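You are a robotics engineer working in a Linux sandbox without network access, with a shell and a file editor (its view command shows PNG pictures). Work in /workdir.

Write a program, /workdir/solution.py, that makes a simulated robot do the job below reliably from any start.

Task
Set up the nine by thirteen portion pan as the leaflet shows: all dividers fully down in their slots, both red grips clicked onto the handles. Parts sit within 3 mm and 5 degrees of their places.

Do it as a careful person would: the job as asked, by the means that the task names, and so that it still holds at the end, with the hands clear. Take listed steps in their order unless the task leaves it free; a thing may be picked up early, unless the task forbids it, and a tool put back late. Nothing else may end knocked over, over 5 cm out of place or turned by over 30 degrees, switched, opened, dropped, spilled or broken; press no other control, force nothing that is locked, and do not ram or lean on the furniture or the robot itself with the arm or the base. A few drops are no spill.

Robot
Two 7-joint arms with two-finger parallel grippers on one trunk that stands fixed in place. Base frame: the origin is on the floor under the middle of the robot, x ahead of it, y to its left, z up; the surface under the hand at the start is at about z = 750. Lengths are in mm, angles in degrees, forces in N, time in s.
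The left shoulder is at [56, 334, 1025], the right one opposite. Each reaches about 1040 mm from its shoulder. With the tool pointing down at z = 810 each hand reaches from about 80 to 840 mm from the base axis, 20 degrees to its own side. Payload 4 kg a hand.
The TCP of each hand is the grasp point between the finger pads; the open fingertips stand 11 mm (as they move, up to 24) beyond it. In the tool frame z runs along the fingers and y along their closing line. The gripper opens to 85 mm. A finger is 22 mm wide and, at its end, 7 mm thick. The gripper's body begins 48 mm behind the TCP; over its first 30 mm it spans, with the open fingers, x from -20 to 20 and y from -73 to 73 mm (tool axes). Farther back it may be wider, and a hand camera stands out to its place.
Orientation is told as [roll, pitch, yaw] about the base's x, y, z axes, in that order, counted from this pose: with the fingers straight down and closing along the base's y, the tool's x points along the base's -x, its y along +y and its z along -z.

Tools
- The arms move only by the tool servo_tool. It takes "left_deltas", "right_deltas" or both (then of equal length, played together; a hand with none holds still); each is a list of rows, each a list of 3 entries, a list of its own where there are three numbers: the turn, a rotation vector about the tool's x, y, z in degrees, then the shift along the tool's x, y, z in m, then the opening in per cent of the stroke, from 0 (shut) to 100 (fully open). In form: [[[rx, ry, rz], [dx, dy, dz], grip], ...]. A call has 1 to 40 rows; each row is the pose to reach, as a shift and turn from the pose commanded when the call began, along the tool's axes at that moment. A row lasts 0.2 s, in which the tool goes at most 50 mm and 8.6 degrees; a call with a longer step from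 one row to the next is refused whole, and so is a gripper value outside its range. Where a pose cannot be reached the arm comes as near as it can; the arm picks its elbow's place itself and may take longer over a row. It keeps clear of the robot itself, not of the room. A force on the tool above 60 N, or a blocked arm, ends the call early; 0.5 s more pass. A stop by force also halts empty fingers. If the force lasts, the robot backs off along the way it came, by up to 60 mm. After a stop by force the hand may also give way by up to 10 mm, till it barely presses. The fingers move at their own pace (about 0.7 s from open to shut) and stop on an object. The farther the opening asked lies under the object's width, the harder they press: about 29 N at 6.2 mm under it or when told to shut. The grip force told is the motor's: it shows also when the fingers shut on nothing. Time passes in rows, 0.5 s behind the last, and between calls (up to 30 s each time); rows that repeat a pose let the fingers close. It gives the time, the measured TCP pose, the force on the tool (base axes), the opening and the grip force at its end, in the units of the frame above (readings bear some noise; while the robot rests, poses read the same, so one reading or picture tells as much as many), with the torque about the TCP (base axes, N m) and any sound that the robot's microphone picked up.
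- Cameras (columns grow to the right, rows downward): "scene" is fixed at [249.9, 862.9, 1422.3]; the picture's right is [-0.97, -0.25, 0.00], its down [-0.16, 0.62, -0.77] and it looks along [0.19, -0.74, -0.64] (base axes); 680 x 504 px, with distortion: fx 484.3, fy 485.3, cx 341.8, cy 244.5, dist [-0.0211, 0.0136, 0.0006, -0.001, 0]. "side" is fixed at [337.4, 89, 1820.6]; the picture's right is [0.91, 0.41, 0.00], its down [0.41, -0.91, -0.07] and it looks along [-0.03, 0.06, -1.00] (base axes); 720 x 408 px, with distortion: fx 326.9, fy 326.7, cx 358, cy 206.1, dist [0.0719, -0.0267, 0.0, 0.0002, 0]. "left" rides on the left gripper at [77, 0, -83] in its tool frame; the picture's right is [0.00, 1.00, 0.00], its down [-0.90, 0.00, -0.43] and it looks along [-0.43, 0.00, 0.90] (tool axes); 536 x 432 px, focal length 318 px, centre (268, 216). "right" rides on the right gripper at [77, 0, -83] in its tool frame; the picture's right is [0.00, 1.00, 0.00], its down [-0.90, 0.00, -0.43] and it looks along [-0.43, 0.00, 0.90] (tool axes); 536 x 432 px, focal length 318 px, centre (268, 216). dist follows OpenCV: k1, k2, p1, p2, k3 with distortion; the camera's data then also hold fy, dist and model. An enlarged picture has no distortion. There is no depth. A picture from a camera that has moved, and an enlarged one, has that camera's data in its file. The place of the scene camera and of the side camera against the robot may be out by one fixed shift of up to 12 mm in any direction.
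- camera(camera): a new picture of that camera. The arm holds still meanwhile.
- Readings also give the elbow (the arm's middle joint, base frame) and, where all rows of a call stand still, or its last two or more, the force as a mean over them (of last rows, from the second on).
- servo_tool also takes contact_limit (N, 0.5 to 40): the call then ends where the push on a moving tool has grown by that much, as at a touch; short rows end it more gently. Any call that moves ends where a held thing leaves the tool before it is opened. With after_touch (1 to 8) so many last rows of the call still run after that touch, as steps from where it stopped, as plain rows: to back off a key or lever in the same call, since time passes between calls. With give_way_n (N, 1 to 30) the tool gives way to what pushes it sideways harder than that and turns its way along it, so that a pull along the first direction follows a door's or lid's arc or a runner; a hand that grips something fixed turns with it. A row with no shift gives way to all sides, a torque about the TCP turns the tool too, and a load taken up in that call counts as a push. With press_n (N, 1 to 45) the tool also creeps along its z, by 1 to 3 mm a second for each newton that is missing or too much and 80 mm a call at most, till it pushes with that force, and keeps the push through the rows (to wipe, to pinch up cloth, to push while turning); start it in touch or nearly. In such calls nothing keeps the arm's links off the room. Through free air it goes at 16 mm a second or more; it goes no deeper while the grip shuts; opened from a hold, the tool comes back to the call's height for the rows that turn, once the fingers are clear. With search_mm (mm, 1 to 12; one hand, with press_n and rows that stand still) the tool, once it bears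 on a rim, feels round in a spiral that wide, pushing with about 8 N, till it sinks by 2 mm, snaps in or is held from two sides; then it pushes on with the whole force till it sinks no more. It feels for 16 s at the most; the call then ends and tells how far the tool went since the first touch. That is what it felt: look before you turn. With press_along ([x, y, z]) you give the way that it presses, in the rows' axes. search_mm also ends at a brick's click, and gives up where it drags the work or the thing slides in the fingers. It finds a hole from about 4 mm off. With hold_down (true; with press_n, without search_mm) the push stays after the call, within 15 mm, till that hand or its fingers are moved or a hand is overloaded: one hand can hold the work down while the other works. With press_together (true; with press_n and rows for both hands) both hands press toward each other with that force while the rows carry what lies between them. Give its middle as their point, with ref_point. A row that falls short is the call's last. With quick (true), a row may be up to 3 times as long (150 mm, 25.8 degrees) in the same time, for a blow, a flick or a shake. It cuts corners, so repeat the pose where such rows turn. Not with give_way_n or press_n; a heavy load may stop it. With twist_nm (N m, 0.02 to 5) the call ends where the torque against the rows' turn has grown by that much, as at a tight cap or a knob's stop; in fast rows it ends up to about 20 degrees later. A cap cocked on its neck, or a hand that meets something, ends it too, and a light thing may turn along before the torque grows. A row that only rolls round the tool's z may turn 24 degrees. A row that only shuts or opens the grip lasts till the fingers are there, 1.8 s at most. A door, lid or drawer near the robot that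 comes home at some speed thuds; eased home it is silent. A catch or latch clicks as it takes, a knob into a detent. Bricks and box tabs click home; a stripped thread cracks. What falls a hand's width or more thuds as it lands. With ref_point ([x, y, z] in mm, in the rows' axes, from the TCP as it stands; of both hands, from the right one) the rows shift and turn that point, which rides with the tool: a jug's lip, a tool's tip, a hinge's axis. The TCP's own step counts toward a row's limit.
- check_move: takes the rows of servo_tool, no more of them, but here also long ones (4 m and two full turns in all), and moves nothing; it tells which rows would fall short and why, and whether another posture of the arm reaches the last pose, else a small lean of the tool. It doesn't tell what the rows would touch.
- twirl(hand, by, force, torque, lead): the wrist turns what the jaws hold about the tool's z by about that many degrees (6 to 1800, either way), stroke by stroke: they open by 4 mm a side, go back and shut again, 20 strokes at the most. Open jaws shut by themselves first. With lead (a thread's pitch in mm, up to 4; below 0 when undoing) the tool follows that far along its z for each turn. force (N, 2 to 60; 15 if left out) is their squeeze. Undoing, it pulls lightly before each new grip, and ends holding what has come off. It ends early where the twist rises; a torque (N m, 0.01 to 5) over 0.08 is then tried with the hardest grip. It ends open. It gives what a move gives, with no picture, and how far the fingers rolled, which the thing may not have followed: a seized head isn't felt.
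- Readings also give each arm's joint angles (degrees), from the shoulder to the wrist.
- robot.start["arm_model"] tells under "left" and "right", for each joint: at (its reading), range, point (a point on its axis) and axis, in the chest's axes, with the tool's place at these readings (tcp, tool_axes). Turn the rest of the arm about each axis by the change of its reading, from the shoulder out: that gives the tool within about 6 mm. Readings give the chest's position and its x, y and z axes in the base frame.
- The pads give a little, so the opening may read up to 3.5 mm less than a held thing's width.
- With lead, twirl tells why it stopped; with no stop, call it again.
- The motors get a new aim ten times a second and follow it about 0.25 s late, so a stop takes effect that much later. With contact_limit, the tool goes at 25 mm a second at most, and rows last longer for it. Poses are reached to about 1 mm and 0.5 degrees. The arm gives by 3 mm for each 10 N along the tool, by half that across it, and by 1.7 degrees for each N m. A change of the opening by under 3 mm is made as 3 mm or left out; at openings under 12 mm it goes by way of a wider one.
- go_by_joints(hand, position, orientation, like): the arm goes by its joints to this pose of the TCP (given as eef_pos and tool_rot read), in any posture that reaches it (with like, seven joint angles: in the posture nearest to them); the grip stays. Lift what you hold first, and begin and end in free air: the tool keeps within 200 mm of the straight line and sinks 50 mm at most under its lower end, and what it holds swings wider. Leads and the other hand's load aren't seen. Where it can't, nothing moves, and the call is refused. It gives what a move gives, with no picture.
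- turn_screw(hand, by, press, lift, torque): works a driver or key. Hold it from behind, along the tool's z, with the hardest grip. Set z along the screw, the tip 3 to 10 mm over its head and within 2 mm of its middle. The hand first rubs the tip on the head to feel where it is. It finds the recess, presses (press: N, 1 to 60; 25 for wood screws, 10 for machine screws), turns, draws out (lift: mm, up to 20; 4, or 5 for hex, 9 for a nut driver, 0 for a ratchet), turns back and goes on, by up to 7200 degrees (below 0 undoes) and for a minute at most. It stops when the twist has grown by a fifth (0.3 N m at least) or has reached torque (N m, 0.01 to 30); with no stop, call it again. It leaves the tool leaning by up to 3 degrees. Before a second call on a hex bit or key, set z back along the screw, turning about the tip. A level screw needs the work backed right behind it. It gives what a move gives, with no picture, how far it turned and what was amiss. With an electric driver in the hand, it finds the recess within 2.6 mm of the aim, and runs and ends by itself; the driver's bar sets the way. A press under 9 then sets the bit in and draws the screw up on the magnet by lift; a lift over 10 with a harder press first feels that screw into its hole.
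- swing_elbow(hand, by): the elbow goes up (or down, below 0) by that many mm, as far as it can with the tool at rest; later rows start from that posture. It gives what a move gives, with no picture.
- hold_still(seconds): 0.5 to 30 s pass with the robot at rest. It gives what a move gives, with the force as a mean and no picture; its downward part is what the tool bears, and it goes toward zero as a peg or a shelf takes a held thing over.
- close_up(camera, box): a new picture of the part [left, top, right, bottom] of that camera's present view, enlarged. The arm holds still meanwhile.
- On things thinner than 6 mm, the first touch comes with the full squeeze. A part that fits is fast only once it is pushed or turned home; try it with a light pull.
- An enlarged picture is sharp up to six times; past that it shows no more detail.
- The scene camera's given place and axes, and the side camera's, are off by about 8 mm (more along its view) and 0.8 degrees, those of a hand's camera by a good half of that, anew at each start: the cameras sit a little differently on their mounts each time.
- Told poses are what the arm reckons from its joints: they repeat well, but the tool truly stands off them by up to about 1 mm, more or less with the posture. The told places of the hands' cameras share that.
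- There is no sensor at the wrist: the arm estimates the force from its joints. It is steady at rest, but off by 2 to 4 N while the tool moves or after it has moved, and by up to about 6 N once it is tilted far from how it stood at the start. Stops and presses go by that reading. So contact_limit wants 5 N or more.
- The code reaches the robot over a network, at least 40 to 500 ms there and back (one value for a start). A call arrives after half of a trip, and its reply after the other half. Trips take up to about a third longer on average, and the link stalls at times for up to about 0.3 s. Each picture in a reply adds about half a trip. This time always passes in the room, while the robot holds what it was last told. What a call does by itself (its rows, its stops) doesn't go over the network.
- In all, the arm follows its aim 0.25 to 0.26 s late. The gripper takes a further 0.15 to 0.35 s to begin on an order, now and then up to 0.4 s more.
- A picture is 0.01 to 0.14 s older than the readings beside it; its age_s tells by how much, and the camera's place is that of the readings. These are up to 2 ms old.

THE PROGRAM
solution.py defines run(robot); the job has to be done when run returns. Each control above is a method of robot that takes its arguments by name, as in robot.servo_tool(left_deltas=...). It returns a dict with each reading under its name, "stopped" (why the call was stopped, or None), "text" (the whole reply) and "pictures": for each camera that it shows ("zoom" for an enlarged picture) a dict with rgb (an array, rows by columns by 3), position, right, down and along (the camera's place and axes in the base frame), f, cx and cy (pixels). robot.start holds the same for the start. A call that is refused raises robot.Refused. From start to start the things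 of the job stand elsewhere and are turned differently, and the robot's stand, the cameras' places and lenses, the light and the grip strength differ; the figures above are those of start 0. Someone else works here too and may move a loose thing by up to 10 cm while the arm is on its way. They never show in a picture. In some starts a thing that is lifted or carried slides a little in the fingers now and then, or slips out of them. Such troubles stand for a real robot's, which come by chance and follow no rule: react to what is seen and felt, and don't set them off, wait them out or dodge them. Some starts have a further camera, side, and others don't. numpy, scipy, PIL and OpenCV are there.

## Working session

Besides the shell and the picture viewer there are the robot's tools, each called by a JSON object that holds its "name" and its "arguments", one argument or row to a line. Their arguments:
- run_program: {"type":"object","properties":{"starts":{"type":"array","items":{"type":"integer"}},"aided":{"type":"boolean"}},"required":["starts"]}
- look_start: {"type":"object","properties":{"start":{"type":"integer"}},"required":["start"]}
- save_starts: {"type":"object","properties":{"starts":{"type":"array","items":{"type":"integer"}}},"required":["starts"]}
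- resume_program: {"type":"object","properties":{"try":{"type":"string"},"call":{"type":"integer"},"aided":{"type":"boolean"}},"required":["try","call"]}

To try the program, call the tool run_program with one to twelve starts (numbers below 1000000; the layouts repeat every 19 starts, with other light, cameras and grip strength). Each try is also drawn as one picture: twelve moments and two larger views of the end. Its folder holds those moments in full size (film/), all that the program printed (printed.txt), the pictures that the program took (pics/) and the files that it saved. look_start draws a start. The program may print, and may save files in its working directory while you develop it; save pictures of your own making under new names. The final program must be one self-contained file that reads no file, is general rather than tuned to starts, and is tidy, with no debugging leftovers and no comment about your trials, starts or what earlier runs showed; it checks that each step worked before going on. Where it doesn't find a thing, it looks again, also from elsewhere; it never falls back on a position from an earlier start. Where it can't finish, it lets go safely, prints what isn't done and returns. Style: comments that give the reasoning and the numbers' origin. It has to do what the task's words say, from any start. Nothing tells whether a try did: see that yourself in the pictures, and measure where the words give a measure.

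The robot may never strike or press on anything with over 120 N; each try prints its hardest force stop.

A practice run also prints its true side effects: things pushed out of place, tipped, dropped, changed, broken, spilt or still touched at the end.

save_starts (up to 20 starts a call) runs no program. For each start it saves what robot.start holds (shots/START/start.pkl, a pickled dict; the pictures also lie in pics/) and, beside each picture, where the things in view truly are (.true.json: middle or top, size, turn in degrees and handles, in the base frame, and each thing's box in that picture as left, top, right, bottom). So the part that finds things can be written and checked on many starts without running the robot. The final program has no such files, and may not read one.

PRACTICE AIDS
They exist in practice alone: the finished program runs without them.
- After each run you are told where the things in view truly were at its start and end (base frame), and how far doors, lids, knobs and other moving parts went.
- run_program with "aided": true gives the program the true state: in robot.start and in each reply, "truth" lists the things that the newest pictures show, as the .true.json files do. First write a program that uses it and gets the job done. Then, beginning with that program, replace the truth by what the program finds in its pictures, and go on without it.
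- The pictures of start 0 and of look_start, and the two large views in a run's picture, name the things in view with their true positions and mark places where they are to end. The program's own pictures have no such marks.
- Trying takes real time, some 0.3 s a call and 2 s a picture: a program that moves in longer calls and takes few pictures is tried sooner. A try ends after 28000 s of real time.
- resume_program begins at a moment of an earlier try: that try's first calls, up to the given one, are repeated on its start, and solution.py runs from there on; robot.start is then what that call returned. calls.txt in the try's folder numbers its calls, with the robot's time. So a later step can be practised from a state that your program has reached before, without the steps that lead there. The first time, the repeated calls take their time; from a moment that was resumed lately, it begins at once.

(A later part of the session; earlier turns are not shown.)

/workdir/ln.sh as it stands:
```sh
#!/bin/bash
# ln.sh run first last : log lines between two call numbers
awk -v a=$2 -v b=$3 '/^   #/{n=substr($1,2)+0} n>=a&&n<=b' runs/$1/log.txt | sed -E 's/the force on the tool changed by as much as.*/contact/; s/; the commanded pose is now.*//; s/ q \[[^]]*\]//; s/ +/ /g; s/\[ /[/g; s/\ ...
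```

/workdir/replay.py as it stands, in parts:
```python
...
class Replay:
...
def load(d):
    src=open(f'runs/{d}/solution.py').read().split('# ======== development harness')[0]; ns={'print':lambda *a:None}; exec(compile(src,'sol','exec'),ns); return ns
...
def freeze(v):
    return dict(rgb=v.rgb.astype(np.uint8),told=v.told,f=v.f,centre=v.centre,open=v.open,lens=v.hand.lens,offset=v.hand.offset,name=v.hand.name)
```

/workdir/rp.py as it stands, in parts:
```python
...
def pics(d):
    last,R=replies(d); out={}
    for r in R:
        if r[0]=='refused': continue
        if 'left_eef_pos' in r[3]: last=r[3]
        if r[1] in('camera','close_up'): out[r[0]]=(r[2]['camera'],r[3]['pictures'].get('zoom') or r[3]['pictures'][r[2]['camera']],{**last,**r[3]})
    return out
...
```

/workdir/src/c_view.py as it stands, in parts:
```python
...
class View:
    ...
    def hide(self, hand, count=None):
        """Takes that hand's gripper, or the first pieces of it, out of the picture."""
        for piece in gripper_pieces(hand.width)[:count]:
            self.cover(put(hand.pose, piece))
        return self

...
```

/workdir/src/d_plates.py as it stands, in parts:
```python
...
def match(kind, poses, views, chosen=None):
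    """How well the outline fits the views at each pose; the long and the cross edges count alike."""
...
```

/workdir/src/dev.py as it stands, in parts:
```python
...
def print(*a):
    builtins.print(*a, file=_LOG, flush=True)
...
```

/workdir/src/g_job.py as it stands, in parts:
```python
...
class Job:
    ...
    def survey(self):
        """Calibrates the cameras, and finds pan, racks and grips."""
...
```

```bash
cd /workdir && cat rp.py; ./ln.sh 041_start193 545 557 150; cat src/f_plan.py | sed -n '/^def viewpoints/,/^def /p'
```

```text
import pickle,numpy as np,cv2,sys,os
if os.path.exists('v/a.png'): os.remove('v/a.png')
def replies(d):
    f=open(f'runs/{d}/replies.pkl','rb'); start=pickle.load(f); out=[]
    while True:
        try: out.append(pickle.load(f))
        except EOFError: return start,out
def pics(d):
    last,R=replies(d); out={}
    for r in R:
        if r[0]=='refused': continue
        if 'left_eef_pos' in r[3]: last=r[3]
        if r[1] in('camera','close_up'): out[r[0]]=(r[2]['camera'],r[3]['pictures'].get('zoom') or r[3]['pictures'][r[2]['camera']],{**last,**r[3]})
    return out
def mont(ims,cols,out,W=536,names=None):
    o=[]
    for i,im in enumerate(ims):
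        h=int(W*0.806); sc=min(W/im.shape[1],h/im.shape[0])
        im=cv2.resize(im,None,fx=sc,fy=sc,interpolation=cv2.INTER_AREA if sc<1 else cv2.INTER_CUBIC)
        c=np.zeros((h,W,3),np.uint8); c[:im.shape[0],:im.shape[1]]=im[:h,:W]
        if names: cv2.putText(c,str(names[i]),(4,14),0,0.5,(0,255,255),1)
        o.append(c)
    while len(o)%cols: o.append(o[0]*0)
    cv2.imwrite(out,np.vstack([np.hstack(o[i:i+cols]) for i in range(0,len(o),cols)]))
if __name__=='__main__':
    ims=[];names=[]
    for a in sys.argv[3:]:
        d,ns=a.split(':'); P=pics(d)
        for n in (ns.split(',') if ns else P): ims.append(P[int(n)][1]['rgb'][...,::-1]); names.append(f'{d} {n}')
    mont(ims,int(sys.argv[1]),'v/a.png',int(sys.argv[2]),names)
 #545 1436s l [311.5 214.5 876.6] [-9 -2 -147] F [-2 -2 1] w 33.9 
 #546 1438s l [315. 210.9 946.5] [-9 -2 -147] F [-1 -2 1] w 33.9 
 #547 1441s l [386.5 121.8 1033.9] [0 25 180] F [-1 0 2] w 84.8 
 #548 camera left 
pan moved [-0.3 -0. ] 0.02
 #549 1443s l [277.6 93.1 1081.5] [0 16 180] F [0 -1 1] w 84.8 
 #550 camera left 
 #551 1449s l [422.1 599.8 1059.5] [0 0 180] F [0 0 0] w 84.8 
 #552 1454s l [266.8 164.3 940.5] [0 16 -120] F [0 -2 1] w 84.8 
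 #553 close_up left [137, 47, 402, 259] 
 #554 1458s l [336.5 289.7 924.2] [27 -18 180] F [-1 -3 0] w 84.8 
 #555 close_up left [140, 51, 373, 239] 
 #556 1465s l [222.3 174.2 930.2] [-14 -24 61] F [0 -2 1] w 84.8 
 #557 close_up left [155, 47, 397, 242] 
rolls [(-0.7, 0.76, -0.52), (-0.6, 0.77, -0.82), (1.0, 0.43, 1.03), (-0.6, 0.72, -0.01), (-1.0, 0.49, -0.12), (-0.6, 0.77, -0.59), (1.0, 0.43, 1.05), 
SEEN grip [-160.8 120.1 19.6] x [0.8 0.6 0.3] z [-0.2 -0.2 1. ] 0.43 err [-2 -3 11] tilt 0
the grip was not found; trying again
def viewpoints(hand, target, distance, wishes, ground):
    """Tool poses from which the camera sees the target from about the wished directions, in a handy order."""
    # The target shows 10 degrees over the picture's middle, clear of the fingers.
    above, places = eye_pose(UP * distance, 0, 10), []
    theirs, radii = hand.other.balls()
    for slant, azimuth in [(0, 0)] + grid((15, 30, 42, 54), span(0, 340, 20)).tolist():
        swing = turn(turn(UP * azimuth) @ Y * slant)
        sight = target + np.outer(span(30, distance, 4), swing @ UP)
        hidden = ground.over(sight).min() < 0 or (norm(sight[:, None] - theirs[2:22]) - radii[2:22]).min() < 5
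        poses = np.array([frame(target, swing @ turn(UP * spin)) @ above for spin in range(0, 360, 30)])
        leaning_back = (hand.to_elbow(poses)[:, :2] * unit(hand.to_wrist(poses)[:, :2])).sum(1) < 20
        costs = (3 * hand.strain(poses) + 0.06 * np.abs(hand.roll(poses)) + 0.002 * tilt(poses[:, :3, 2]) ** 2
                 + 6 * leaning_back + 25 * hidden + 0.4 * np.maximum(0, 20 - hand.bend(poses)))
        for k in np.argsort(costs)[:5]:
            clear = ground.over(put(poses[k], HAND_CORNERS)).min() > 50
            if costs[k] < 60 and clear and (not hand.other.load or hand.room([poses[k]]) > 30):
                places.append((costs[k], swing @ UP, poses[k]))
                break
    chosen = []
    for wish in wishes:
        if places:
            _, direction, pose = min(places, key=lambda place: place[0] + np.degrees(norm(place[1] - unit(wish))))
            places = [place for place in places if np.degrees(norm(place[1] - direction)) > 18]
            chosen.append(pose)
    return min(itertools.permutations(chosen),
               key=lambda order: sum(gap(a, b)[1] for a, b in zip((hand.aim,) + order, order)))
```

```bash
cd /workdir && python rp.py 3 450 041_start193:550,553,555,557,597,601; grep -n "^rolls" runs/041_start193/log.txt | tail -5
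```

```text
759:rolls [(-0.7, 0.76, -0.52), (-0.6, 0.77, -0.82), (1.0, 0.43, 1.03), (-0.6, 0.72, -0.01), (-1.0, 0.49, -0.12), (-0.6, 0.77, -0.59), (1.0, 0.43, 1.05), (-0.0, 0.55, 0.78)]
774:rolls [(-0.6, 0.77, -0.76), (1.0, 0.43, 1.12), (-0.0, 0.53, 0.7), (-0.6, 0.72, -0.6), (-0.6, 0.77, -0.76), (1.0, 0.43, 1.1), (-0.0, 0.53, 0.7), (-1.0, 0.49, -0.19)]
789:rolls [(-0.6, 0.77, -0.83), (-0.6, 0.71, -0.2), (-0.4, 0.69, -0.07), (1.0, 0.42, 1.05), (-0.1, 0.55, -0.53), (-1.0, 0.48, -0.3), (-0.0, 0.52, 0.9), (1.0, 0.42, 1.05)]
804:rolls [(-0.6, 0.76, -0.82), (1.0, 0.44, 1.01), (-0.0, 0.55, 0.38), (-0.6, 0.71, -0.1), (-0.6, 0.77, -0.8), (1.0, 0.43, 1.12), (-0.0, 0.52, 0.75), (-1.0, 0.48, 0.26)]
819:rolls [(-0.6, 0.73, -0.83), (1.0, 0.47, 1.77), (-0.0, 0.59, -0.97), (-0.6, 0.73, -0.14), (0.0, 0.61, 0.68), (1.0, 0.47, 1.77), (0.0, 0.55, 0.76), (-1.0, 0.49, -0.13)]
```

View /workdir/v/a.png

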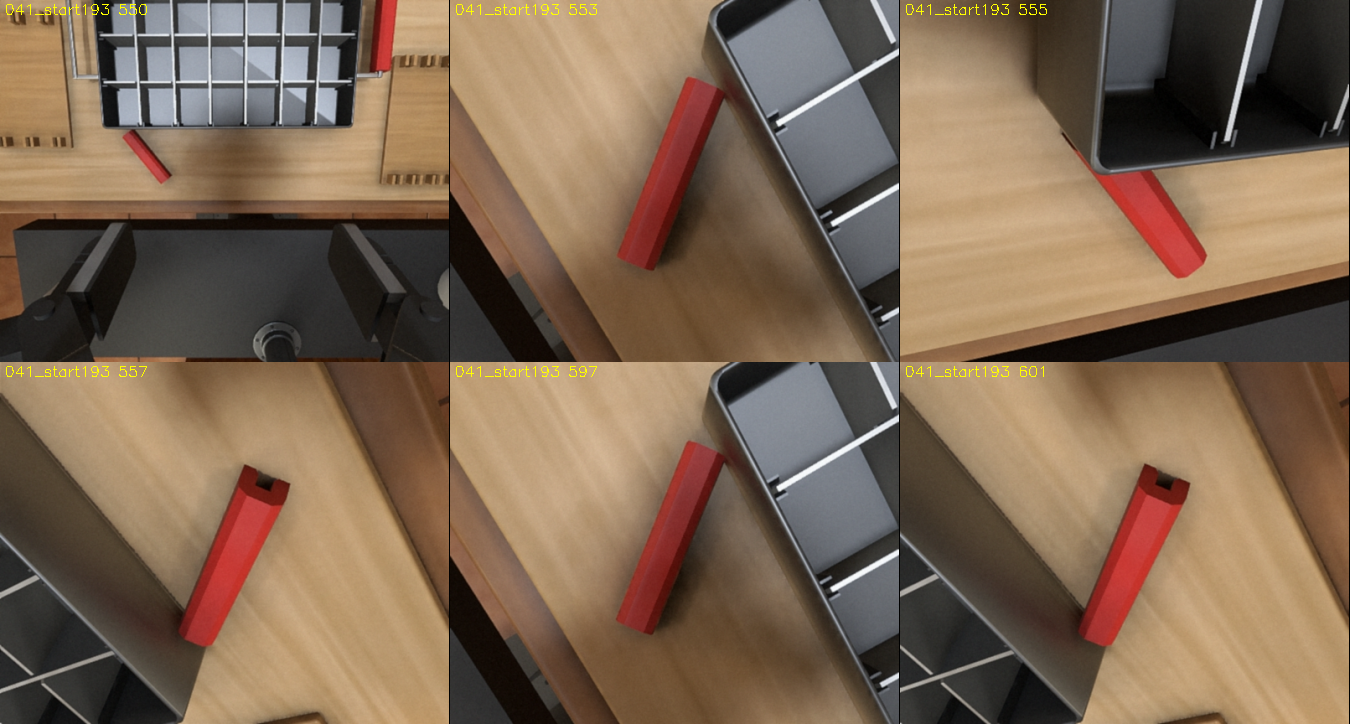

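```bash
cd /workdir && sed -n 1,110p src/c_view.py; cat src/a_parts.py
```

```text
# ---------------------------------------------------------------- pictures

class View:
    """A hand camera's picture, with the camera's place.

    hand.lens corrects the told camera: a shift and a turn in its own axes, and
    the focal length in per cent.
    """

    def __init__(self, picture, hand):
        self.hand = hand
        self.rgb = picture["rgb"].astype(np.float32)
        axes = np.array([picture["right"], picture["down"], picture["along"]]).T
        self.told = frame(picture["position"], Rotation.from_matrix(axes).as_matrix())
        self.f = picture["f"]
        self.centre = np.array([picture["cx"], picture["cy"]]) - 0.5  # pixel middles are whole numbers here
        self.size = np.array(self.rgb.shape[1::-1])
        self.warmth = self.rgb[..., 0] - self.rgb[..., 2]  # wood is warm, pan and steel are not
        # Edge strengths are taken on the root of the brightness, which evens out the grain.
        root = cv2.GaussianBlur(np.sqrt(self.rgb + 4), (0, 0), 0.8)
        self.slopes = np.dstack([cv2.Sobel(root, -1, 1, 0, scale=1 / 8), cv2.Sobel(root, -1, 0, 1, scale=1 / 8)])
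        self.open = np.ones(self.rgb.shape[:2], np.uint8)
        self.hide(hand, 6)

    def cover(self, corners):
        """Takes what a convex thing with these corners covers out of the picture."""
        local = put(inv(self.camera()), corners)
        if local[:, 2].max() > 5:
            pixels = self.centre + self.f * local[:, :2] / np.maximum(local[:, 2:], 5)
            hull = cv2.convexHull(np.clip(pixels, -2e4, 2e4).astype(np.int32))
            cv2.fillConvexPoly(self.open, hull, 0)
            cv2.polylines(self.open, [hull], True, 0, 7)
        return self

    def hide(self, hand, count=None):
        """Takes that hand's gripper, or the first pieces of it, out of the picture."""
        for piece in gripper_pieces(hand.width)[:count]:
            self.cover(put(hand.pose, piece))
        return self

    def without(self, corners):
        view = copy.copy(self)
        view.open = self.open.copy()
        return view.cover(corners)

    def without_edges(self, boxes):
        """A copy without the long edges of these boxes, given by their corners."""
        view = copy.copy(self)
        view.open = self.open.copy()
        for corners in boxes:
            pixels = np.clip(np.rint(self.pixels(corners)), -2e4, 2e4).astype(int).tolist()
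            for i, j in itertools.product(range(8), (1, 2, 4)):
                if i & j and norm(corners[i] - corners[i - j]) > 80:
                    cv2.line(view.open, pixels[i], pixels[i - j], 0, 3)
        return view

    def camera(self, lens=None):
        return nudged(shifted(self.told, self.hand.offset), self.hand.lens if lens is None else lens)

    @property
    def eye(self):
        return self.camera()[:3, 3]

    def focal(self, lens=None):
        return self.f * (1 + (self.hand.lens if lens is None else lens)[6] / 100)

    def pixels(self, points, lens=None):
        local = put(inv(self.camera(lens)), points)
        return self.centre + self.focal(lens) * local[..., :2] / np.maximum(local[..., 2:], 1)

    def rays(self, pixels):
        flat = (np.asarray(pixels) - self.centre) / self.focal()
        return unit(np.concatenate([flat, np.ones_like(flat[..., :1])], -1) @ self.camera()[:3, :3].T)

    def on_level(self, pixels, z):
        rays = self.rays(pixels)
        return self.eye + rays * ((z - self.eye[2]) / np.minimum(rays[..., 2:], -1e-3))

    def shows(self, pixels):
        """Which of the pixels lie in the picture and are not covered."""
        inside = ((pixels > 2) & (pixels < self.size - 3)).all(-1)
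        u, v = np.moveaxis(np.clip(pixels + 0.5, 0, self.size - 1).astype(int), -1, 0)
        return inside & (self.open[v, u] > 0)

    def normals(self, points, tangents):
        """The pixels of points on edges, and unit vectors across these edges in the picture."""
        pixels = self.pixels(points)
        along = unit(self.pixels(points + tangents) - pixels)
        return pixels, np.stack([along[..., 1], -along[..., 0]], -1)

    def from_above(self, image, origin, shape, scale, z):
        """The image redrawn as a map of the level z (rows along x), and where that map is valid."""
        cells = np.stack(np.meshgrid(np.arange(shape[0]), np.arange(shape[1]), [0], indexing="ij"), -1)[:, :, 0]
        pixels = self.pixels(cells * scale + [origin[0], origin[1], z])
        return sample(image, pixels), self.shows(pixels)


def sample(image, pixels):
    """The image's values at any array of pixel places, interpolated."""
    flat = pixels.reshape(-1, 2).astype(np.float32)
    rows = np.concatenate([flat, np.zeros((-len(flat) % 1024, 2), np.float32)]).reshape(-1, 1024, 2)
    values = cv2.remap(image, rows, None, cv2.INTER_LINEAR, borderMode=cv2.BORDER_REPLICATE)
    return values.reshape(-1, *image.shape[2:])[:len(flat)].reshape(*pixels.shape[:-1], *image.shape[2:])


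def peaks(profiles, offsets):
    """Place and height of each row's maximum; the height is 0 where that lies at the row's end."""
    rows, best = np.arange(len(profiles)), profiles.argmax(1)
# ---------------------------------------------------------------- the gripper

TOOL_DOWN = np.diag([-1.0, 1.0, -1.0])  # the tool's axes at roll, pitch, yaw = 0
CAMERA_LEAN = 25.5                      # from the tool's z towards the fingers
CAMERA = frame([77, 0, -83], turn(-Y * CAMERA_LEAN) @ turn(UP * 90))  # right, down, along; in the tool's frame
PICTURE, FOCAL = np.array([536.0, 432.0]), 318.0
STROKE = 85.0
FINGER_HALF = 11.0


def pointing(yaw, lean=0):
    """Tool axes: fingers down, then leaned towards the camera's side."""
    return turn(UP * yaw) @ turn(Y * lean) @ TOOL_DOWN


def tip_length(width):
    """How far the fingertips stand beyond the TCP (felt on the board at these openings)."""
    return np.interp(width, [0, 16, 30, 46, 56, 66, 85], [24, 24.4, 23.7, 21.6, 19.7, 17.6, 11])


def from_corner(R):
    """From the lower corner of a leaning fingertip to the tip's middle, for these tool axes."""
    return R[:, 0] * FINGER_HALF * np.sign(np.round(R[2, 0], 3))


def gripper_pieces(width):
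    """The gripper as convex pieces (corner points, tool frame), measured in its camera's pictures."""
    tip, y = tip_length(width), width / 2
    shapes = [(FINGER_HALF, [(y, tip), (y + 7, tip), (y + 9, tip - 30), (y + 13, tip - 38), (y, tip - 38)]),
              (14, [(y, tip - 38), (y + 13, tip - 36), (y + 32, tip - 47), (y + 32, tip - 58), (y, tip - 52)]),
              (20, [(y + 1, tip - 42), (y + 14, tip - 42), (y + 32, tip - 55), (73, -68), (73, -95), (5, -95)])]
    pieces = [np.array([[s * x, side * a, b] for a, b in outline for s in (-1, 1)])
              for x, outline in shapes for side in (-1, 1)]
    return pieces + [grid((-22, 22), (-40, 40), (-80, -48)),      # palm
                     grid((-45, 45), (-45, 45), (-310, -78)),     # body and wrist
                     grid((-80, 80), (-45, 45), (-230, -105)),    # what stands out from them
                     grid((45, 102), (-20, 20), (-125, -74))]     # the camera


@functools.lru_cache(None)
def gripper_skin(width):
    """Points all over the gripper, closest on the fingers."""
    skin = []
    for piece, pitch in zip(gripper_pieces(width), [3, 3, 4, 4, 5, 5, 5, 14, 14, 6]):
        for a, b, c in piece[ConvexHull(piece).simplices]:
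            shares = np.linspace(0, 1, int(norm(np.array([b - a, c - a])).max() / pitch * 1.5) + 2)
            uv = grid(shares, shares)
            points = a + uv[uv.sum(1) < 1.001] @ [b - a, c - a]
            skin.append(np.c_[points, np.floor(points / pitch), np.full(len(points), pitch)])
    skin = np.concatenate(skin)
    thinned = skin[np.unique(skin[:, 3:], axis=0, return_index=True)[1], :3]
    return np.concatenate([thinned] + gripper_pieces(width))


# ---------------------------------------------------------------- the parts
# Sizes as measured in the hand cameras' pictures and by touch.

TABLE_Z = 750.0
BOARD_Z = TABLE_Z + 12
# The pan's frame lies on the board, under the pan's middle, with y from handle to handle.
RIM = np.array([116.0, 166.5])    # half sizes of the middle line of its 3 mm wall
RIM_TOP, PAN_FLOOR = 54.0, 4.0
BOARD_MIDDLE, BOARD_HALF = np.array([-50.0, -22, -6]), np.array([180.0, 420, 6])
BOARD_FRONT = BOARD_MIDDLE[0] - BOARD_HALF[0]  # the table ends here as well
LEAFLET_X = 150.0                 # at the nearest
HANDLE_Y, HANDLE_Z, HANDLE_HALF = 200.0, 46.5, 50.0
# A part's frame lies in its middle, with x along it and z to the side that ends on top.
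HALF_HEIGHT, HALF_THICK = 23.0, 1.0
RACK_TOP = BOARD_Z + 54           # top edge of a divider that stands in its rack
LONG_AT = (np.arange(3) - 1) * 229 / 4      # the slots divide the inside evenly
SHORT_AT = (np.arange(6) - 2.5) * 330 / 7


class Hold:
    """A way to hold a part; pose is the tool's in the part's frame.

    roll is the side that the fingers come from (0: its top), along their place on it,
    lean their slant lengthwise, and depth how far past that side the tips reach.
    """

    def __init__(self, size, roll, along, lean, facing, depth, width=None):
        self.roll, self.along, self.lean, self.depth = roll, along, lean, depth
        across, towards = size[[2, 1]] if roll % 180 else size[[1, 2]]
        self.width = 2 * across if width is None else width
        self.pinch = self.width > 40  # a divider from edge to edge
        self.shallow = self.pinch and depth < 3  # and off what it lies flat on
        self.opening = self.width + (10 if self.pinch else 14)
        self.closed = self.width - 9 if self.pinch else 0  # the full squeeze needs 6.2 mm
        side, R = turn(X * roll), pointing(180 if facing > 0 else 0, lean)
        tips = np.array([along, 0, towards - depth]) + from_corner(R) * [self.shallow, 0, 1]
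        self.pose = frame(side @ (tips - R[:, 2] * tip_length(self.width)), side @ R)
        self.middle = side @ [along, 0, towards - depth / 2]  # of what the pads cover


class Kind:
    """One sort of part: its half sizes, its places in the pan's frame, and the ways to hold it."""

    def __init__(self, name, size, slots, holds):
        self.name, self.size, self.half, self.slots = name, np.array(size), size[0], slots
        self.corners = grid(*[(-v, v) for v in size])
        # Points all through it, short of its sides by what a measured pose may be off.
        self.cloud = grid(*[np.linspace(-v, v, int(v / 1.5) + 1) for v in np.maximum(self.size - 2.5, 0)])
        self.holds = [Hold(self.size, *row) for rows in holds for row in itertools.product(*rows)]


class Divider(Kind):
    """A notched sheet; points and outward sample its outline, and places are where the fingers may sit."""

    def __init__(self, name, length, notches, notch_side, slots, pitch, places):
        a, h = length / 2, HALF_HEIGHT
        unbroken = [at for at in both(0, 6, 12, 18, 26) if np.abs(notches - at).min() > 10]
        super().__init__(name, (a, HALF_THICK, h), slots, [
            ((0, 180), places, (-20, -10, 0, 5, 10, 15, 20, 25, 35), (1, -1), (25, 15)),
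            ((90, -90), both(0, 6, 12, 18, 26, 36, 50), both(0, 12, 24), (1, -1), [11]),
            # Flat fingertips slide over a 2 mm edge; their corners hold it, the better the more they lean.
            ((90, -90), unbroken, both(15, 25, 35), (1, -1), [2])])
        self.pitch = pitch  # in its rack
        corners = [(-a + 3, h), (-a, h - 3), (-a, 3 - h), (3 - a, -h),
                   (a - 3, -h), (a, 3 - h), (a, h - 3), (a - 3, h)]
        for at in notches[::-1]:  # 3.2 wide, half the height deep, with a 9.5 wide mouth
            corners += [(at + 4.75, h), (at + 1.6, h - 5), (at + 1.6, 0),
                        (at - 1.6, 0), (at - 1.6, h - 5), (at - 4.75, h)]
        points, outward = [], []
        for (x0, z0), (x1, z1) in zip(corners, corners[1:] + corners[:1]):
            size = np.hypot(x1 - x0, z1 - z0)
            # The few edges across the divider are sampled closely: only they fix it lengthwise.
            count = int(size / (6 if z0 == z1 else 2.5))
            for share in (np.arange(count) + 0.5) / max(count, 1):
                points.append([x0 + share * (x1 - x0), 0, (z0 + share * (z1 - z0)) * notch_side])
                outward.append([(z1 - z0) / size, 0, (x0 - x1) / size * notch_side])
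        self.points, self.outward = np.array(points), np.array(outward)
        self.lengthwise = np.abs(self.outward[:, 0]) < 0.01


# The slots are listed from far to near as seen from the rack, so nothing is carried over a filled one.
LONG = Divider("long divider", 328, SHORT_AT, 1,
               [level([x, 0, PAN_FLOOR + HALF_HEIGHT], 90) for x in LONG_AT[::-1]],
               40, both(0, 14, 30, 47, 62, 94, 125))
SHORT = Divider("short divider", 227, LONG_AT, -1,
                [level([0, y, PAN_FLOOR + HALF_HEIGHT], 0) for y in SHORT_AT[::-1]],
                30, both(0, 12, 21, 28.6, 36, 57, 80))
# Clicked on, a grip's middle is 3.5 mm over the handle's wire.
GRIP = Kind("grip", (45, 10, 9.5), [level([0, y, HANDLE_Z + 3.5], 0) for y in both(HANDLE_Y)],
            [((0, 90, 180, -90), both(0, 12, 22, 34), both(0, 10, 20, 30, 45), (1, -1), (16.5, 11))])
# Its section as three convex pieces (y, z): the rounded back and the channel's two lips.
GRIP_PIECES = [np.array([[x, y, z] for y, z in section for x in (-45, 45)]) for section in (
    [(-10, 1.2), (10, 1.2), (9, 6.5), (5, 9.5), (-5, 9.5), (-9, 6.5)],
    [(-10, -9.5), (-4.8, -9.5), (-3.3, -7), (-3.3, 8), (-9, 6.5), (-10, 1.2)],
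    [(10, -9.5), (4.8, -9.5), (3.3, -7), (3.3, 8), (9, 6.5), (10, 1.2)])]
# Where the channel is open: the way it faces, and its corners.
GRIP_MOUTHS = [(s * X, grid([45 * s], (-3.5, 3.5), (-9.5, 1.2))) for s in (-1, 1)] + [
    (-UP, grid((-45, 45), (-3.5, 3.5), [-9.5]))]
```

```bash
cd /workdir && ls -t t*.py | head -3; cat replay.py; cat src/dev.py; grep -l seek_grip t*.py
```

```text
t53.py
t52.py
t51.py
"""Runs the built program against a recorded try; returns its namespace."""
from rp import *
import time
class Out(BaseException): pass
class Replay:
    class Refused(Exception): pass
    def __init__(s,d,upto=10**9): s.start,s.R=replies(d); s.i=0; s.n=0; s.upto=upto; s.truth=s.start.get('truth')
    def __getattr__(s,name):
        def call(**kw):
            if s.i>=len(s.R) or s.n>=s.upto: raise Out('end')
            r=s.R[s.i]; s.i+=1
            if r[0]=='refused': raise s.Refused(r[2])
            if r[1]!=name: raise Out(f'diverged at {r[0]}: {name} for {r[1]}')
            s.n=r[0]
            if r[3].get('truth') is not None and name in('camera','close_up'): s.truth=r[3]['truth']
            return r[3]
        return call
def load(d):
    src=open(f'runs/{d}/solution.py').read().split('# ======== development harness')[0]; ns={'print':lambda *a:None}; exec(compile(src,'sol','exec'),ns); return ns
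def record(d,fn,upto=10**9):
    """arguments of every call of the top-level function fn in that try"""
    import copy
    ns=load(d); rob=Replay(d,upto); ns['SPY']=rob; calls=[]; f=ns[fn]
    def spy(*a,**k): r=f(*a,**k); calls.append((rob.n,a,k,r,rob.truth)); return r
    ns[fn]=spy
    try: ns['run'](rob)
    except Out as e: print(e)
    except Exception as e: print('ended',repr(e))
    return ns,calls
def freeze(v):
    return dict(rgb=v.rgb.astype(np.uint8),told=v.told,f=v.f,centre=v.centre,open=v.open,lens=v.hand.lens,offset=v.hand.offset,name=v.hand.name)


# ======== development harness ========
import builtins, pickle, time, traceback
_LOG = open('log.txt', 'w')
def print(*a):
    builtins.print(*a, file=_LOG, flush=True)
np.set_printoptions(legacy="1.25", precision=1, suppress=True, linewidth=200)
class Spy:
    def __init__(s, robot):
        s.r = robot; s.start = robot.start; s.Refused = robot.Refused; s.n = 0; s.truth = robot.start.get('truth'); s.f = open('replies.pkl', 'wb'); s.hook = None
        pickle.dump(robot.start, s.f)
    def __getattr__(s, name):
        def call(**kw):
            if s.hook: s.hook(s, name, kw)
            try: o = getattr(s.r, name)(**kw)
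            except s.Refused as e:
                print('   REFUSED', name, e); pickle.dump(('refused', name, str(e)), s.f); raise
            s.n += 1
            keep = dict(o)
            if name not in ('camera', 'close_up'): keep['pictures'] = {}
            pickle.dump((s.n, name, kw, keep), s.f); s.f.flush()
            if o.get('truth') is not None and name in ('camera', 'close_up'): s.truth = o['truth']
            h = kw.get('hand') or kw.get('camera') or ('left' if 'left_deltas' in kw else 'right')
            extra = [l[:160] for l in o['text'].split('\n') if not l.startswith(('left', 'right', 'chest', 'time_s'))]
            if name in ('servo_tool', 'go_by_joints'):
                opt = {k: v for k, v in kw.items() if k in ('contact_limit', 'press_n', 'give_way_n')}
                print(f"   #{s.n} {o['time_s']:.0f}s {h[0]} {name[:2]}", np.array(o[h + '_eef_pos']), np.round(o[h + '_tool_rot']).astype(int), 'F', np.round(o[h + '_wrist_force']).astype(int), 'w', o[h + '_grip_width'], 'q', np.round(o[h + '_joint angles']).astype(int), opt or '', extra or '')
            elif name == 'check_move': print(f"   #{s.n} check {h[0]}", extra)
            else: print(f"   #{s.n} {name} {h}", kw.get('box', ''), [l for l in extra if 'heard' in l] or '')
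            return o
        return call
def truth_near(kind, part):
    ts = [t for t in (SPY.truth or []) if kind.name in t['name'] and 'holder' not in t['name']]
    if not ts: return ''
    t = min(ts, key=lambda t: norm(t['centre'] - part[:3, 3]))
    return 'err %s tilt %s' % (np.round(part[:3, 3] - t['centre']).astype(int), t['tilt'])
_run = run
SPY = None
def run(robot):
    global SPY
    SPY = Spy(robot); t = time.process_time()
    if 'dev_setup' in globals(): dev_setup(SPY)
    try: _run(SPY)
    except Exception: print(traceback.format_exc()); builtins.print(traceback.format_exc()[-600:])
    builtins.print(''.join(l for l in open('log.txt') if 'again' in l or l.startswith(('Stopped','All nine')))[-900:])
    print('cpu', round(time.process_time() - t))
t18.py
t26.py
t29.py
t40.py
t8.py
```

```bash
cd /workdir && sed -n 1,120p src/f_plan.py; cat t53.py | head -30
```

```text
# ---------------------------------------------------------------- where there is room

def block(pose, middle, half):
    """The corners of a box, given in the pose's frame."""
    return put(pose, grid(*[(-v, v) for v in half]) + middle)


def pan_blocks(pan):
    """Floor, walls and the pairs of ribs that make the slots."""
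    blocks = [block(pan, [0, 0, PAN_FLOOR / 2], [*RIM, PAN_FLOOR / 2])]
    for s in (-1, 1):
        blocks += [block(pan, [s * RIM[0], 0, RIM_TOP / 2], [1.5, RIM[1], RIM_TOP / 2]),
                   block(pan, [0, s * RIM[1], RIM_TOP / 2], [RIM[0], 1.5, RIM_TOP / 2])]
        blocks += [block(pan, [x, s * (RIM[1] - 4.5), 23], [4.5, 3.5, 23]) for x in LONG_AT]
        blocks += [block(pan, [s * (RIM[0] - 4.5), y, 23], [3.5, 4.5, 23]) for y in SHORT_AT]
    return blocks


def handle_blocks(pan):
    reach = (HANDLE_Y - RIM[1]) / 2
    return ([block(pan, [0, y, HANDLE_Z], [HANDLE_HALF + 3, 3, 3]) for y in both(HANDLE_Y)] +
            [block(pan, [x, y, HANDLE_Z], [3, reach, 3]) for x, y in grid(both(HANDLE_HALF), both(RIM[1] + reach))])


def rack_blocks(kind, last):
    """The rack's 8 mm base and its two rows of posts, from the pose of its outermost divider.

    last's y axis points along the rack, towards the pan.
    """
    half = (len(kind.slots) - 1) * kind.pitch / 2
    return [block(last, [0, half, -27], [95, half + 15, 4])] + [
        block(last, [x, k * kind.pitch, -20], [6, 7, 11]) for x in both(85) for k in range(len(kind.slots))]


class Ground:
    """How high things stand, on a 1 mm grid in the pan's frame."""

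    CORNER, SHAPE = np.array([-450, -650]), (900, 1300)

    def __init__(self, pan, blocks, floor=BOARD_Z):
        self.pan = pan
        behind = np.arange(self.SHAPE[0]) + self.CORNER[0] - LEAFLET_X
        leaflet = np.clip(TABLE_Z + 1.37 * behind, floor, TABLE_Z + 265)  # it leans back at 54 degrees
        self.solid = np.maximum(self.tops(pan_blocks(pan) + blocks), leaflet[:, None].astype(np.float32))
        self.height = np.maximum(self.solid, self.tops(handle_blocks(pan)))
        self.tight, self.wide = (cv2.dilate(self.height, np.ones((size, size), np.uint8)) for size in (5, 13))

    def tops(self, blocks):
        height = np.zeros(self.SHAPE, np.float32)
        for corners in sorted(blocks, key=lambda corners: corners[:, 2].max()):
            cv2.fillConvexPoly(height, cv2.convexHull(self.cells(corners)[:, ::-1].copy()), corners[:, 2].max())
        return height

    def cells(self, points):
        cells = np.rint(put(inv(self.pan), points)[..., :2] - self.CORNER)
        return np.clip(cells, 0, np.array(self.SHAPE) - 1).astype(np.int32)

    def over(self, points, height=None):
        """How high the points are over what is under them."""
        cells = self.cells(points)
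        return points[..., 2] - (self.height if height is None else height)[cells[..., 0], cells[..., 1]]

    def clashes(self, points):
        """How many of a part's points lie in something; under the handles there is room."""
        under = (points[..., 2] < BOARD_Z + HANDLE_Z - 6) & (self.over(points, self.solid) > -2.5)
        return ((self.over(points) < -2.5) & ~under).sum(-1)

    def roofed(self, points, margin=18):
        """Whether some of a part's points lie well under a handle, or within the margin of that."""
        x, y, z = np.abs(put(inv(self.pan), points)).T
        return ((x < HANDLE_HALF + margin) & (y > RIM[1]) & (y < HANDLE_Y + margin) & (z < HANDLE_Z - 10)).any()

    def bears(self, point):
        """Whether fingertips may press down here; past the board's edge they would tip a part off it."""
        return put(inv(self.pan), point)[0] > BOARD_FRONT + FINGER_HALF + 3

    def risk(self, poses, widths):
        """A cost for the gripper at these poses and openings: 0 with 6 mm to spare, inf with under 2."""
        points = np.concatenate([put(T, gripper_skin(round(width))) for T, width in zip(poses, widths)])
        points = points[points[:, 2] < TABLE_Z + 270]
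        if self.over(points, self.tight).min() < 0:
            return np.inf
        return 12.0 * (self.over(points, self.wide).min() < 0)


def apart(first, first_width, second, second_width):
    """The least distance between two grippers, as the second one comes in along its fingers."""
    skin = gripper_skin(round(second_width))
    points = np.concatenate([put(inv(first) @ backed(second, back), skin) for back in (0, 20, 45)])
    return gripper_tree(round(first_width)).query(points, distance_upper_bound=20)[0].min()


@functools.lru_cache(None)
def gripper_tree(width):
    return cKDTree(gripper_skin(width))


# ---------------------------------------------------------------- choosing a hold

HAND_OVER_COST = 100.0  # passing a part to the other hand comes after any fair direct way


def seat_costs(hand, kind, seat, ground, holds=None):
    """For each hold with which this hand can put the part in: a cost, and the seat (end for end or not)."""
    found = {}
    for hold, end in itertools.product(kind.holds if holds is None else holds, (seat, seat @ HALF_TURN)):
        tool = end @ hold.pose
        if hold.roll == 0 and tilt(tool[:3, 2]) < 31:
            strain = hand.strain(np.array([tool, shifted(tool, UP * 80)])).max()
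            if strain < 15:
                cost = (5 * strain + 0.03 * abs(hand.roll(tool)) + 0.3 * abs(hold.lean)
                        + 40 * (hold.along / kind.half) ** 2 + ground.risk([shifted(tool, UP * 1.5)], [hold.opening]))
                if cost < np.inf:
                    found.setdefault(hold, []).append((cost, end))
    return found


def next_hold(tool, width, finals):
from t50 import *
L,R=mk()
for f in sorted(glob.glob('runs/0[23]*/plan*.pkl')):
    d=pickle.load(open(f,'rb')); kind=KIND[d['kind']]; part=d['part']
    if d['giver'] or kind is GRIP or abs(part[2,1])>0.574: continue
    G=Ground(d['pan'],d['blocks'],min(BOARD_Z,put(part,kind.corners)[:,2].min()+3))
    g=choose_grasp([L,R],kind,part,d['seat'],G,d['tried'])
    print(f[5:-4].replace('_start','/').replace('plan',''),kind.name[0],put(inv(d['pan']),part[:3,3]).round().astype(int),'up',round(upright_skew(part)),g and (g.hand.name[0],g.hold.roll,g.hold.along,g.hold.lean,'skew',round(g.skew),grasp_risk(g,part@g.pose,G)),flush=True)
```

```bash
cd /workdir && cat > t54.py <<'EOF'
from replay import *
import sys,glob,os
for d in sys.argv[1:]:
    ns=load(d); rob=Replay(d); ns['SPY']=rob; out=[]
    J=ns['Job']; loc=J.locate; cur={}
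    def locate(self,hand,kind,rough): cur['pan']=self.pan; return loc(self,hand,kind,rough)
    J.locate=locate
    f=ns['seek_grip']
    def spy(views,near):
        r=f(views,near); out.append(dict(n=rob.n,views=[freeze(v) for v in views],near=near,pan=cur['pan'],truth=rob.truth,res=r)); return r
    ns['seek_grip']=spy; ns['truth_near']=lambda *a:''
    try: ns['run'](rob)
    except Out as e: print(e)
    except Exception as e: print('ended',repr(e))
    pickle.dump(out,open(f'held/seek_{d}.pkl','wb')); print(d,len(out),flush=True)
EOF
grep -c "SEEN grip" runs/04[1]*/log.txt runs/03[38]*/log.txt | grep -v ":2$" | tr '\n' ' '; grep -n "def thaw" -A8 t*.py | head -14; time python t54.py 041_start193
```

```text
runs/041_start189/log.txt:4 runs/041_start190/log.txt:4 runs/041_start191/log.txt:3 runs/041_start192/log.txt:3 runs/041_start193/log.txt:7 runs/041_start194/log.txt:4 runs/041_start195/log.txt:3 runs/041_start196/log.txt:3 runs/041_start197/log.txt:4 runs/041_start198/log.txt:3 runs/033_start166/log.txt:5 runs/033_start172/log.txt:4 runs/033_start173/log.txt:3 runs/033_start174/log.txt:3 runs/033_start175/log.txt:3 runs/033_start176/log.txt:4 runs/033_start177/log.txt:3 runs/033_start178/log.txt:3 runs/038_start179/log.txt:3 runs/038_start180/log.txt:3 runs/038_start181/log.txt:3 runs/038_start182/log.txt:3 runs/038_start183/log.txt:3 runs/038_start184/log.txt:3 runs/038_start185/log.txt:3 runs/038_start186/log.txt:3 runs/038_start187/log.txt:3 runs/038_start188/log.txt:3 ended NameError("name 'pickle' is not defined")
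041_start193 0
real	0m26.417s
user	0m27.691s
sys	0m0.432s
```

```bash
cd /workdir && sed -i "s/ns=load(d); rob=Replay(d); ns\['SPY'\]=rob; out=\[\]/ns=load(d); rob=Replay(d); ns['SPY']=rob; out=[]; import traceback,builtins,io; ns.update(pickle=pickle,traceback=traceback,builtins=builtins,open=lambda *a:io.BytesIO())/" t54.py && ( (python t54.py 041_start193 041_start189 041_start190 041_start194 041_start197 041_start191 > /tmp/a.txt 2>&1 &) ; timeout 570 python t54.py 033_start166 033_start172 033_start176 041_start192 041_start195 041_start196; cat /tmp/a.txt )
```

```text
033_start166 5
diverged at 418: go_by_joints for servo_tool
033_start172 0
diverged at 595: servo_tool for close_up
033_start176 4
diverged at 648: servo_tool for camera
041_start192 0
diverged at 228: servo_tool for camera
041_start193 0
041_start189 4
diverged at 195: servo_tool for camera
041_start190 0
diverged at 422: go_by_joints for servo_tool
041_start194 0
041_start197 4
diverged at 87: go_by_joints for camera
041_start191 0
```

```bash
cd /workdir && sed -n '/^class Hand/,/def raised/p' src/b_motion.py | head -90; grep -n "def close_up" -A16 src/b_motion.py; sed -n '/^class Link/,/^class Hand/p' src/b_motion.py
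```

```text
class Hand:
    """One arm with its gripper and camera."""

    def __init__(self, link, name):
        self.link, self.name = link, name
        self.side = 1 if name == "left" else -1
        self.shoulder = np.array([60.0, 330.0 * self.side, 1025.0])
        self.other = None
        self.offset = np.zeros(3)     # brings this arm's told places into line with the other's
        self.lens = np.zeros(7)       # the camera's mounting error, see View
        self.aim = self.pose          # the commanded pose, from which the rows count
        self.opening = STROKE         # the commanded opening
        self.load = None              # the kind of part in the fingers,
        self.hold = None              # how they hold it,
        self.held = None              # and its pose in the tool's frame

    def reading(self, name):
        return self.link.reply[f"{self.name}_{name}"]

    @property
    def pose(self):
        R = Rotation.from_euler("xyz", self.reading("tool_rot"), degrees=True).as_matrix()
        return frame(self.reading("eef_pos") + self.offset, R @ TOOL_DOWN)

    @property
    def home(self):
        """Beside the work, out of the other arm's way; a load stays over the table."""
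        return frame([520, 450 * self.side, 1060] if self.load else [420, 600 * self.side, 1060], pointing(180))

    @property
    def width(self):
        return self.reading("grip_width")

    # ---- reach; these take one pose or an array of poses

    def to_wrist(self, T):
        return T[..., :3, 3] - WRIST_BACK * T[..., :3, 2] - self.shoulder

    def to_elbow(self, T):
        """From the shoulder to the elbow, with the elbow up."""
        reach = self.to_wrist(T)
        size = norm(reach)[..., None]
        along = np.minimum((UPPER_ARM ** 2 - FOREARM ** 2 + size ** 2) / (2 * size), UPPER_ARM)
        square = unit(np.cross(np.cross(reach, UP), reach))
        return along * unit(reach) + np.sqrt(UPPER_ARM ** 2 - along ** 2) * square

    def roll(self, T):
        """About the last joint's angle; its range is +-175."""
        x, z = T[..., :3, 0], T[..., :3, 2]
        upright = x + x[..., 2:] / np.maximum(1 - z[..., 2:], 1e-3) * (z - UP)  # x, once z is swung straight down
        return wrap(180 + self.side * (bearing(self.to_wrist(T)) - bearing(-upright)))

    def bend(self, T):
        """The wrist's angle; below 0 it is bent backwards, and on the way there it may flip over."""
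        upper, z = self.to_elbow(T), T[..., :3, 2]
        fore = unit(self.to_wrist(T) - upper)
        inwards = (np.cross(np.cross(upper, fore), fore) * z).sum(-1)
        return np.copysign(np.degrees(np.arccos(np.clip((fore * z).sum(-1), -1, 1))), inwards + 1e-9)

    def strain(self, T):
        """By how much (mm or degrees) the pose is out of easy reach; 0 if it is not."""
        reach = norm(self.to_wrist(T))
        return np.max([0 * reach, SPAN[0] - reach, reach - SPAN[1], np.abs(self.bend(T)) - 108,
                       np.abs(self.roll(T)) - 150 + 0.4 * tilt(T[..., :3, 2])], 0)

    def balls(self, T=None):
        """Balls that enclose arm and load as they stand, or as they would at T."""
        pose = self.pose if T is None else T
        elbow = np.array(self.reading("elbow")) if T is None else self.shoulder + self.to_elbow(T)
        arm = np.r_[np.linspace(self.shoulder, elbow, 7), np.linspace(elbow, self.shoulder + self.to_wrist(pose), 6)]
        load = put(pose @ self.held, np.linspace(-X, X, 9) * self.load.half) if self.load else np.zeros((0, 3))
        return (np.r_[put(pose, HAND_BALLS[:, :3]), arm, load],
                np.r_[HAND_BALLS[:, 3], np.full(len(arm), 55), np.full(len(load), 25)])

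    def keeps_clear(self, tool):
        """Whether the hand can get to this pose while the other one is parked, or holds out a part to it."""
        if self.other.load:
            goal = backed(tool, 90)
            return not self.crowded(goal) or self.room(path([self.home, self.raised(goal), goal], 40, 20)) > 21
        return self.room([tool, self.raised(backed(tool, 55))], self.other.home) > 25

    def room(self, poses, other_at=None):
        """The least distance from the other arm over these poses."""
        theirs, their_radii = self.other.balls(other_at)
        return min((norm(mine[:, None] - theirs) - radii[:, None] - their_radii).min()
                   for mine, radii in map(self.balls, poses))

    # ---- moves

    def row(self, T):
282:    def close_up(self, points):
283-        """An enlarged picture of these points."""
284-        local = put(inv(self.pose @ CAMERA), points)
285-        pixels = PICTURE / 2 + FOCAL * local[:, :2] / np.maximum(local[:, 2:], 1)
286-        shape = PICTURE / PICTURE[1]
287-        half = np.clip((np.ptp(pixels, axis=0) / shape).max(), PICTURE[1] / 5, PICTURE[1]) / 2 * shape
288-        middle = np.clip((pixels.max(0) + pixels.min(0)) / 2, half, PICTURE - half)
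289-        box = [int(v) for v in np.r_[middle - half, middle + half]]
290-        return View(self.link("close_up", camera=self.name, box=box)["pictures"]["zoom"], self)
291-
292-
293-def path(stops, step, swing):
294-    """Poses along straight lines through the stops, at most step mm and swing degrees apart."""
295-    poses = []
296-    for start, goal in zip(stops, stops[1:]):
297-        distance, angle = gap(start, goal)
298-        count = int(max(1, np.ceil(distance / step), np.ceil(angle / swing)))
class Link:
    """Makes the calls and keeps the newest readings, which both hands share."""

    def __init__(self, robot):
        self.robot, self.reply = robot, robot.start
        self.clicks = 0

    def __call__(self, control, **arguments):
        try:
            reply = getattr(self.robot, control)(**arguments)
        except self.robot.Refused as refusal:
            raise Trouble(f"{control} was refused: {refusal}")
        if "left_eef_pos" in reply:
            self.reply = reply
        self.clicks += any("heard" in line and ("snap" in line or "click" in line)
                           for line in reply["text"].splitlines())
        return reply


class Hand:
```

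```bash
cd /workdir && cat > t55.py <<'EOF'
from replay import *
import sys,re,traceback,builtins,io
for d in sys.argv[1:]:
    ns=load(d); rob=Replay(d); ns['SPY']=rob
    ns.update(pickle=pickle,traceback=traceback,builtins=builtins,open=lambda *a:io.BytesIO(),truth_near=lambda *a:'')
    job=ns['Job'](rob)
    try: job.survey()
    except Out as e: print(d,e); 
    if job.pan is None: continue
    P=pics(d); T={r[0]:r[3].get('truth') for r in rob.R if r[0]!='refused'}
    out=[]; calls=[]; pan=job.pan
    for l in open(f'runs/{d}/log.txt'):
        m=re.match(r'\s+#(\d+) (\w+)',l)
        if m and m[2]=='close_up': calls.append(int(m[1]))
        if m and m[2]=='camera': calls=[]
        if l.startswith('pan moved'):
            v=[float(x) for x in re.findall(r'-?\d+\.?\d*',l)]; pan=pan@ns['level']([v[0],v[1],0],v[2])
        if l.startswith('SEEN grip'):
            near=ns['put'](pan,[float(x) for x in re.findall(r'-?\d+\.?\d*',l)[:3]])
            views=[]
            for n in calls[-3:]:
                cam,pic,rep=P[n]; job.link.reply=rep; hand=getattr(job,cam)
                views.append(freeze(ns['View'](pic,hand).hide(hand.other)))
            out.append(dict(n=calls[-1],views=views,near=near,pan=pan,truth=T[calls[-1]],line=l))
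    pickle.dump(out,open(f'held/seek_{d}.pkl','wb')); print(d,len(out),flush=True)
EOF
rm held/seek_*; A=$(ls runs | grep -E "^041"); B=$(ls runs | grep -E "^03[38]"); (python t55.py $B > /tmp/a.txt 2>&1 &) ; timeout 570 python t55.py $A | tr '\n' ' '; sleep 60; cat /tmp/a.txt | tr '\n' ' '
```

```text
041_start189 4 041_start190 4 041_start191 3 041_start192 3 041_start193 7 041_start194 4 041_start195 3 041_start196 3 041_start197 4 041_start198 3 033_start166 5 033_start172 4 033_start173 3 033_start174 3 033_start175 3 033_start176 4 033_start177 3 033_start178 3 038_start179 3 038_start180 3 038_start181 3 038_start182 3 038_start183 3 038_start184 3 038_start185 3 038_start186 3 038_start187 3 038_start188 3 
```

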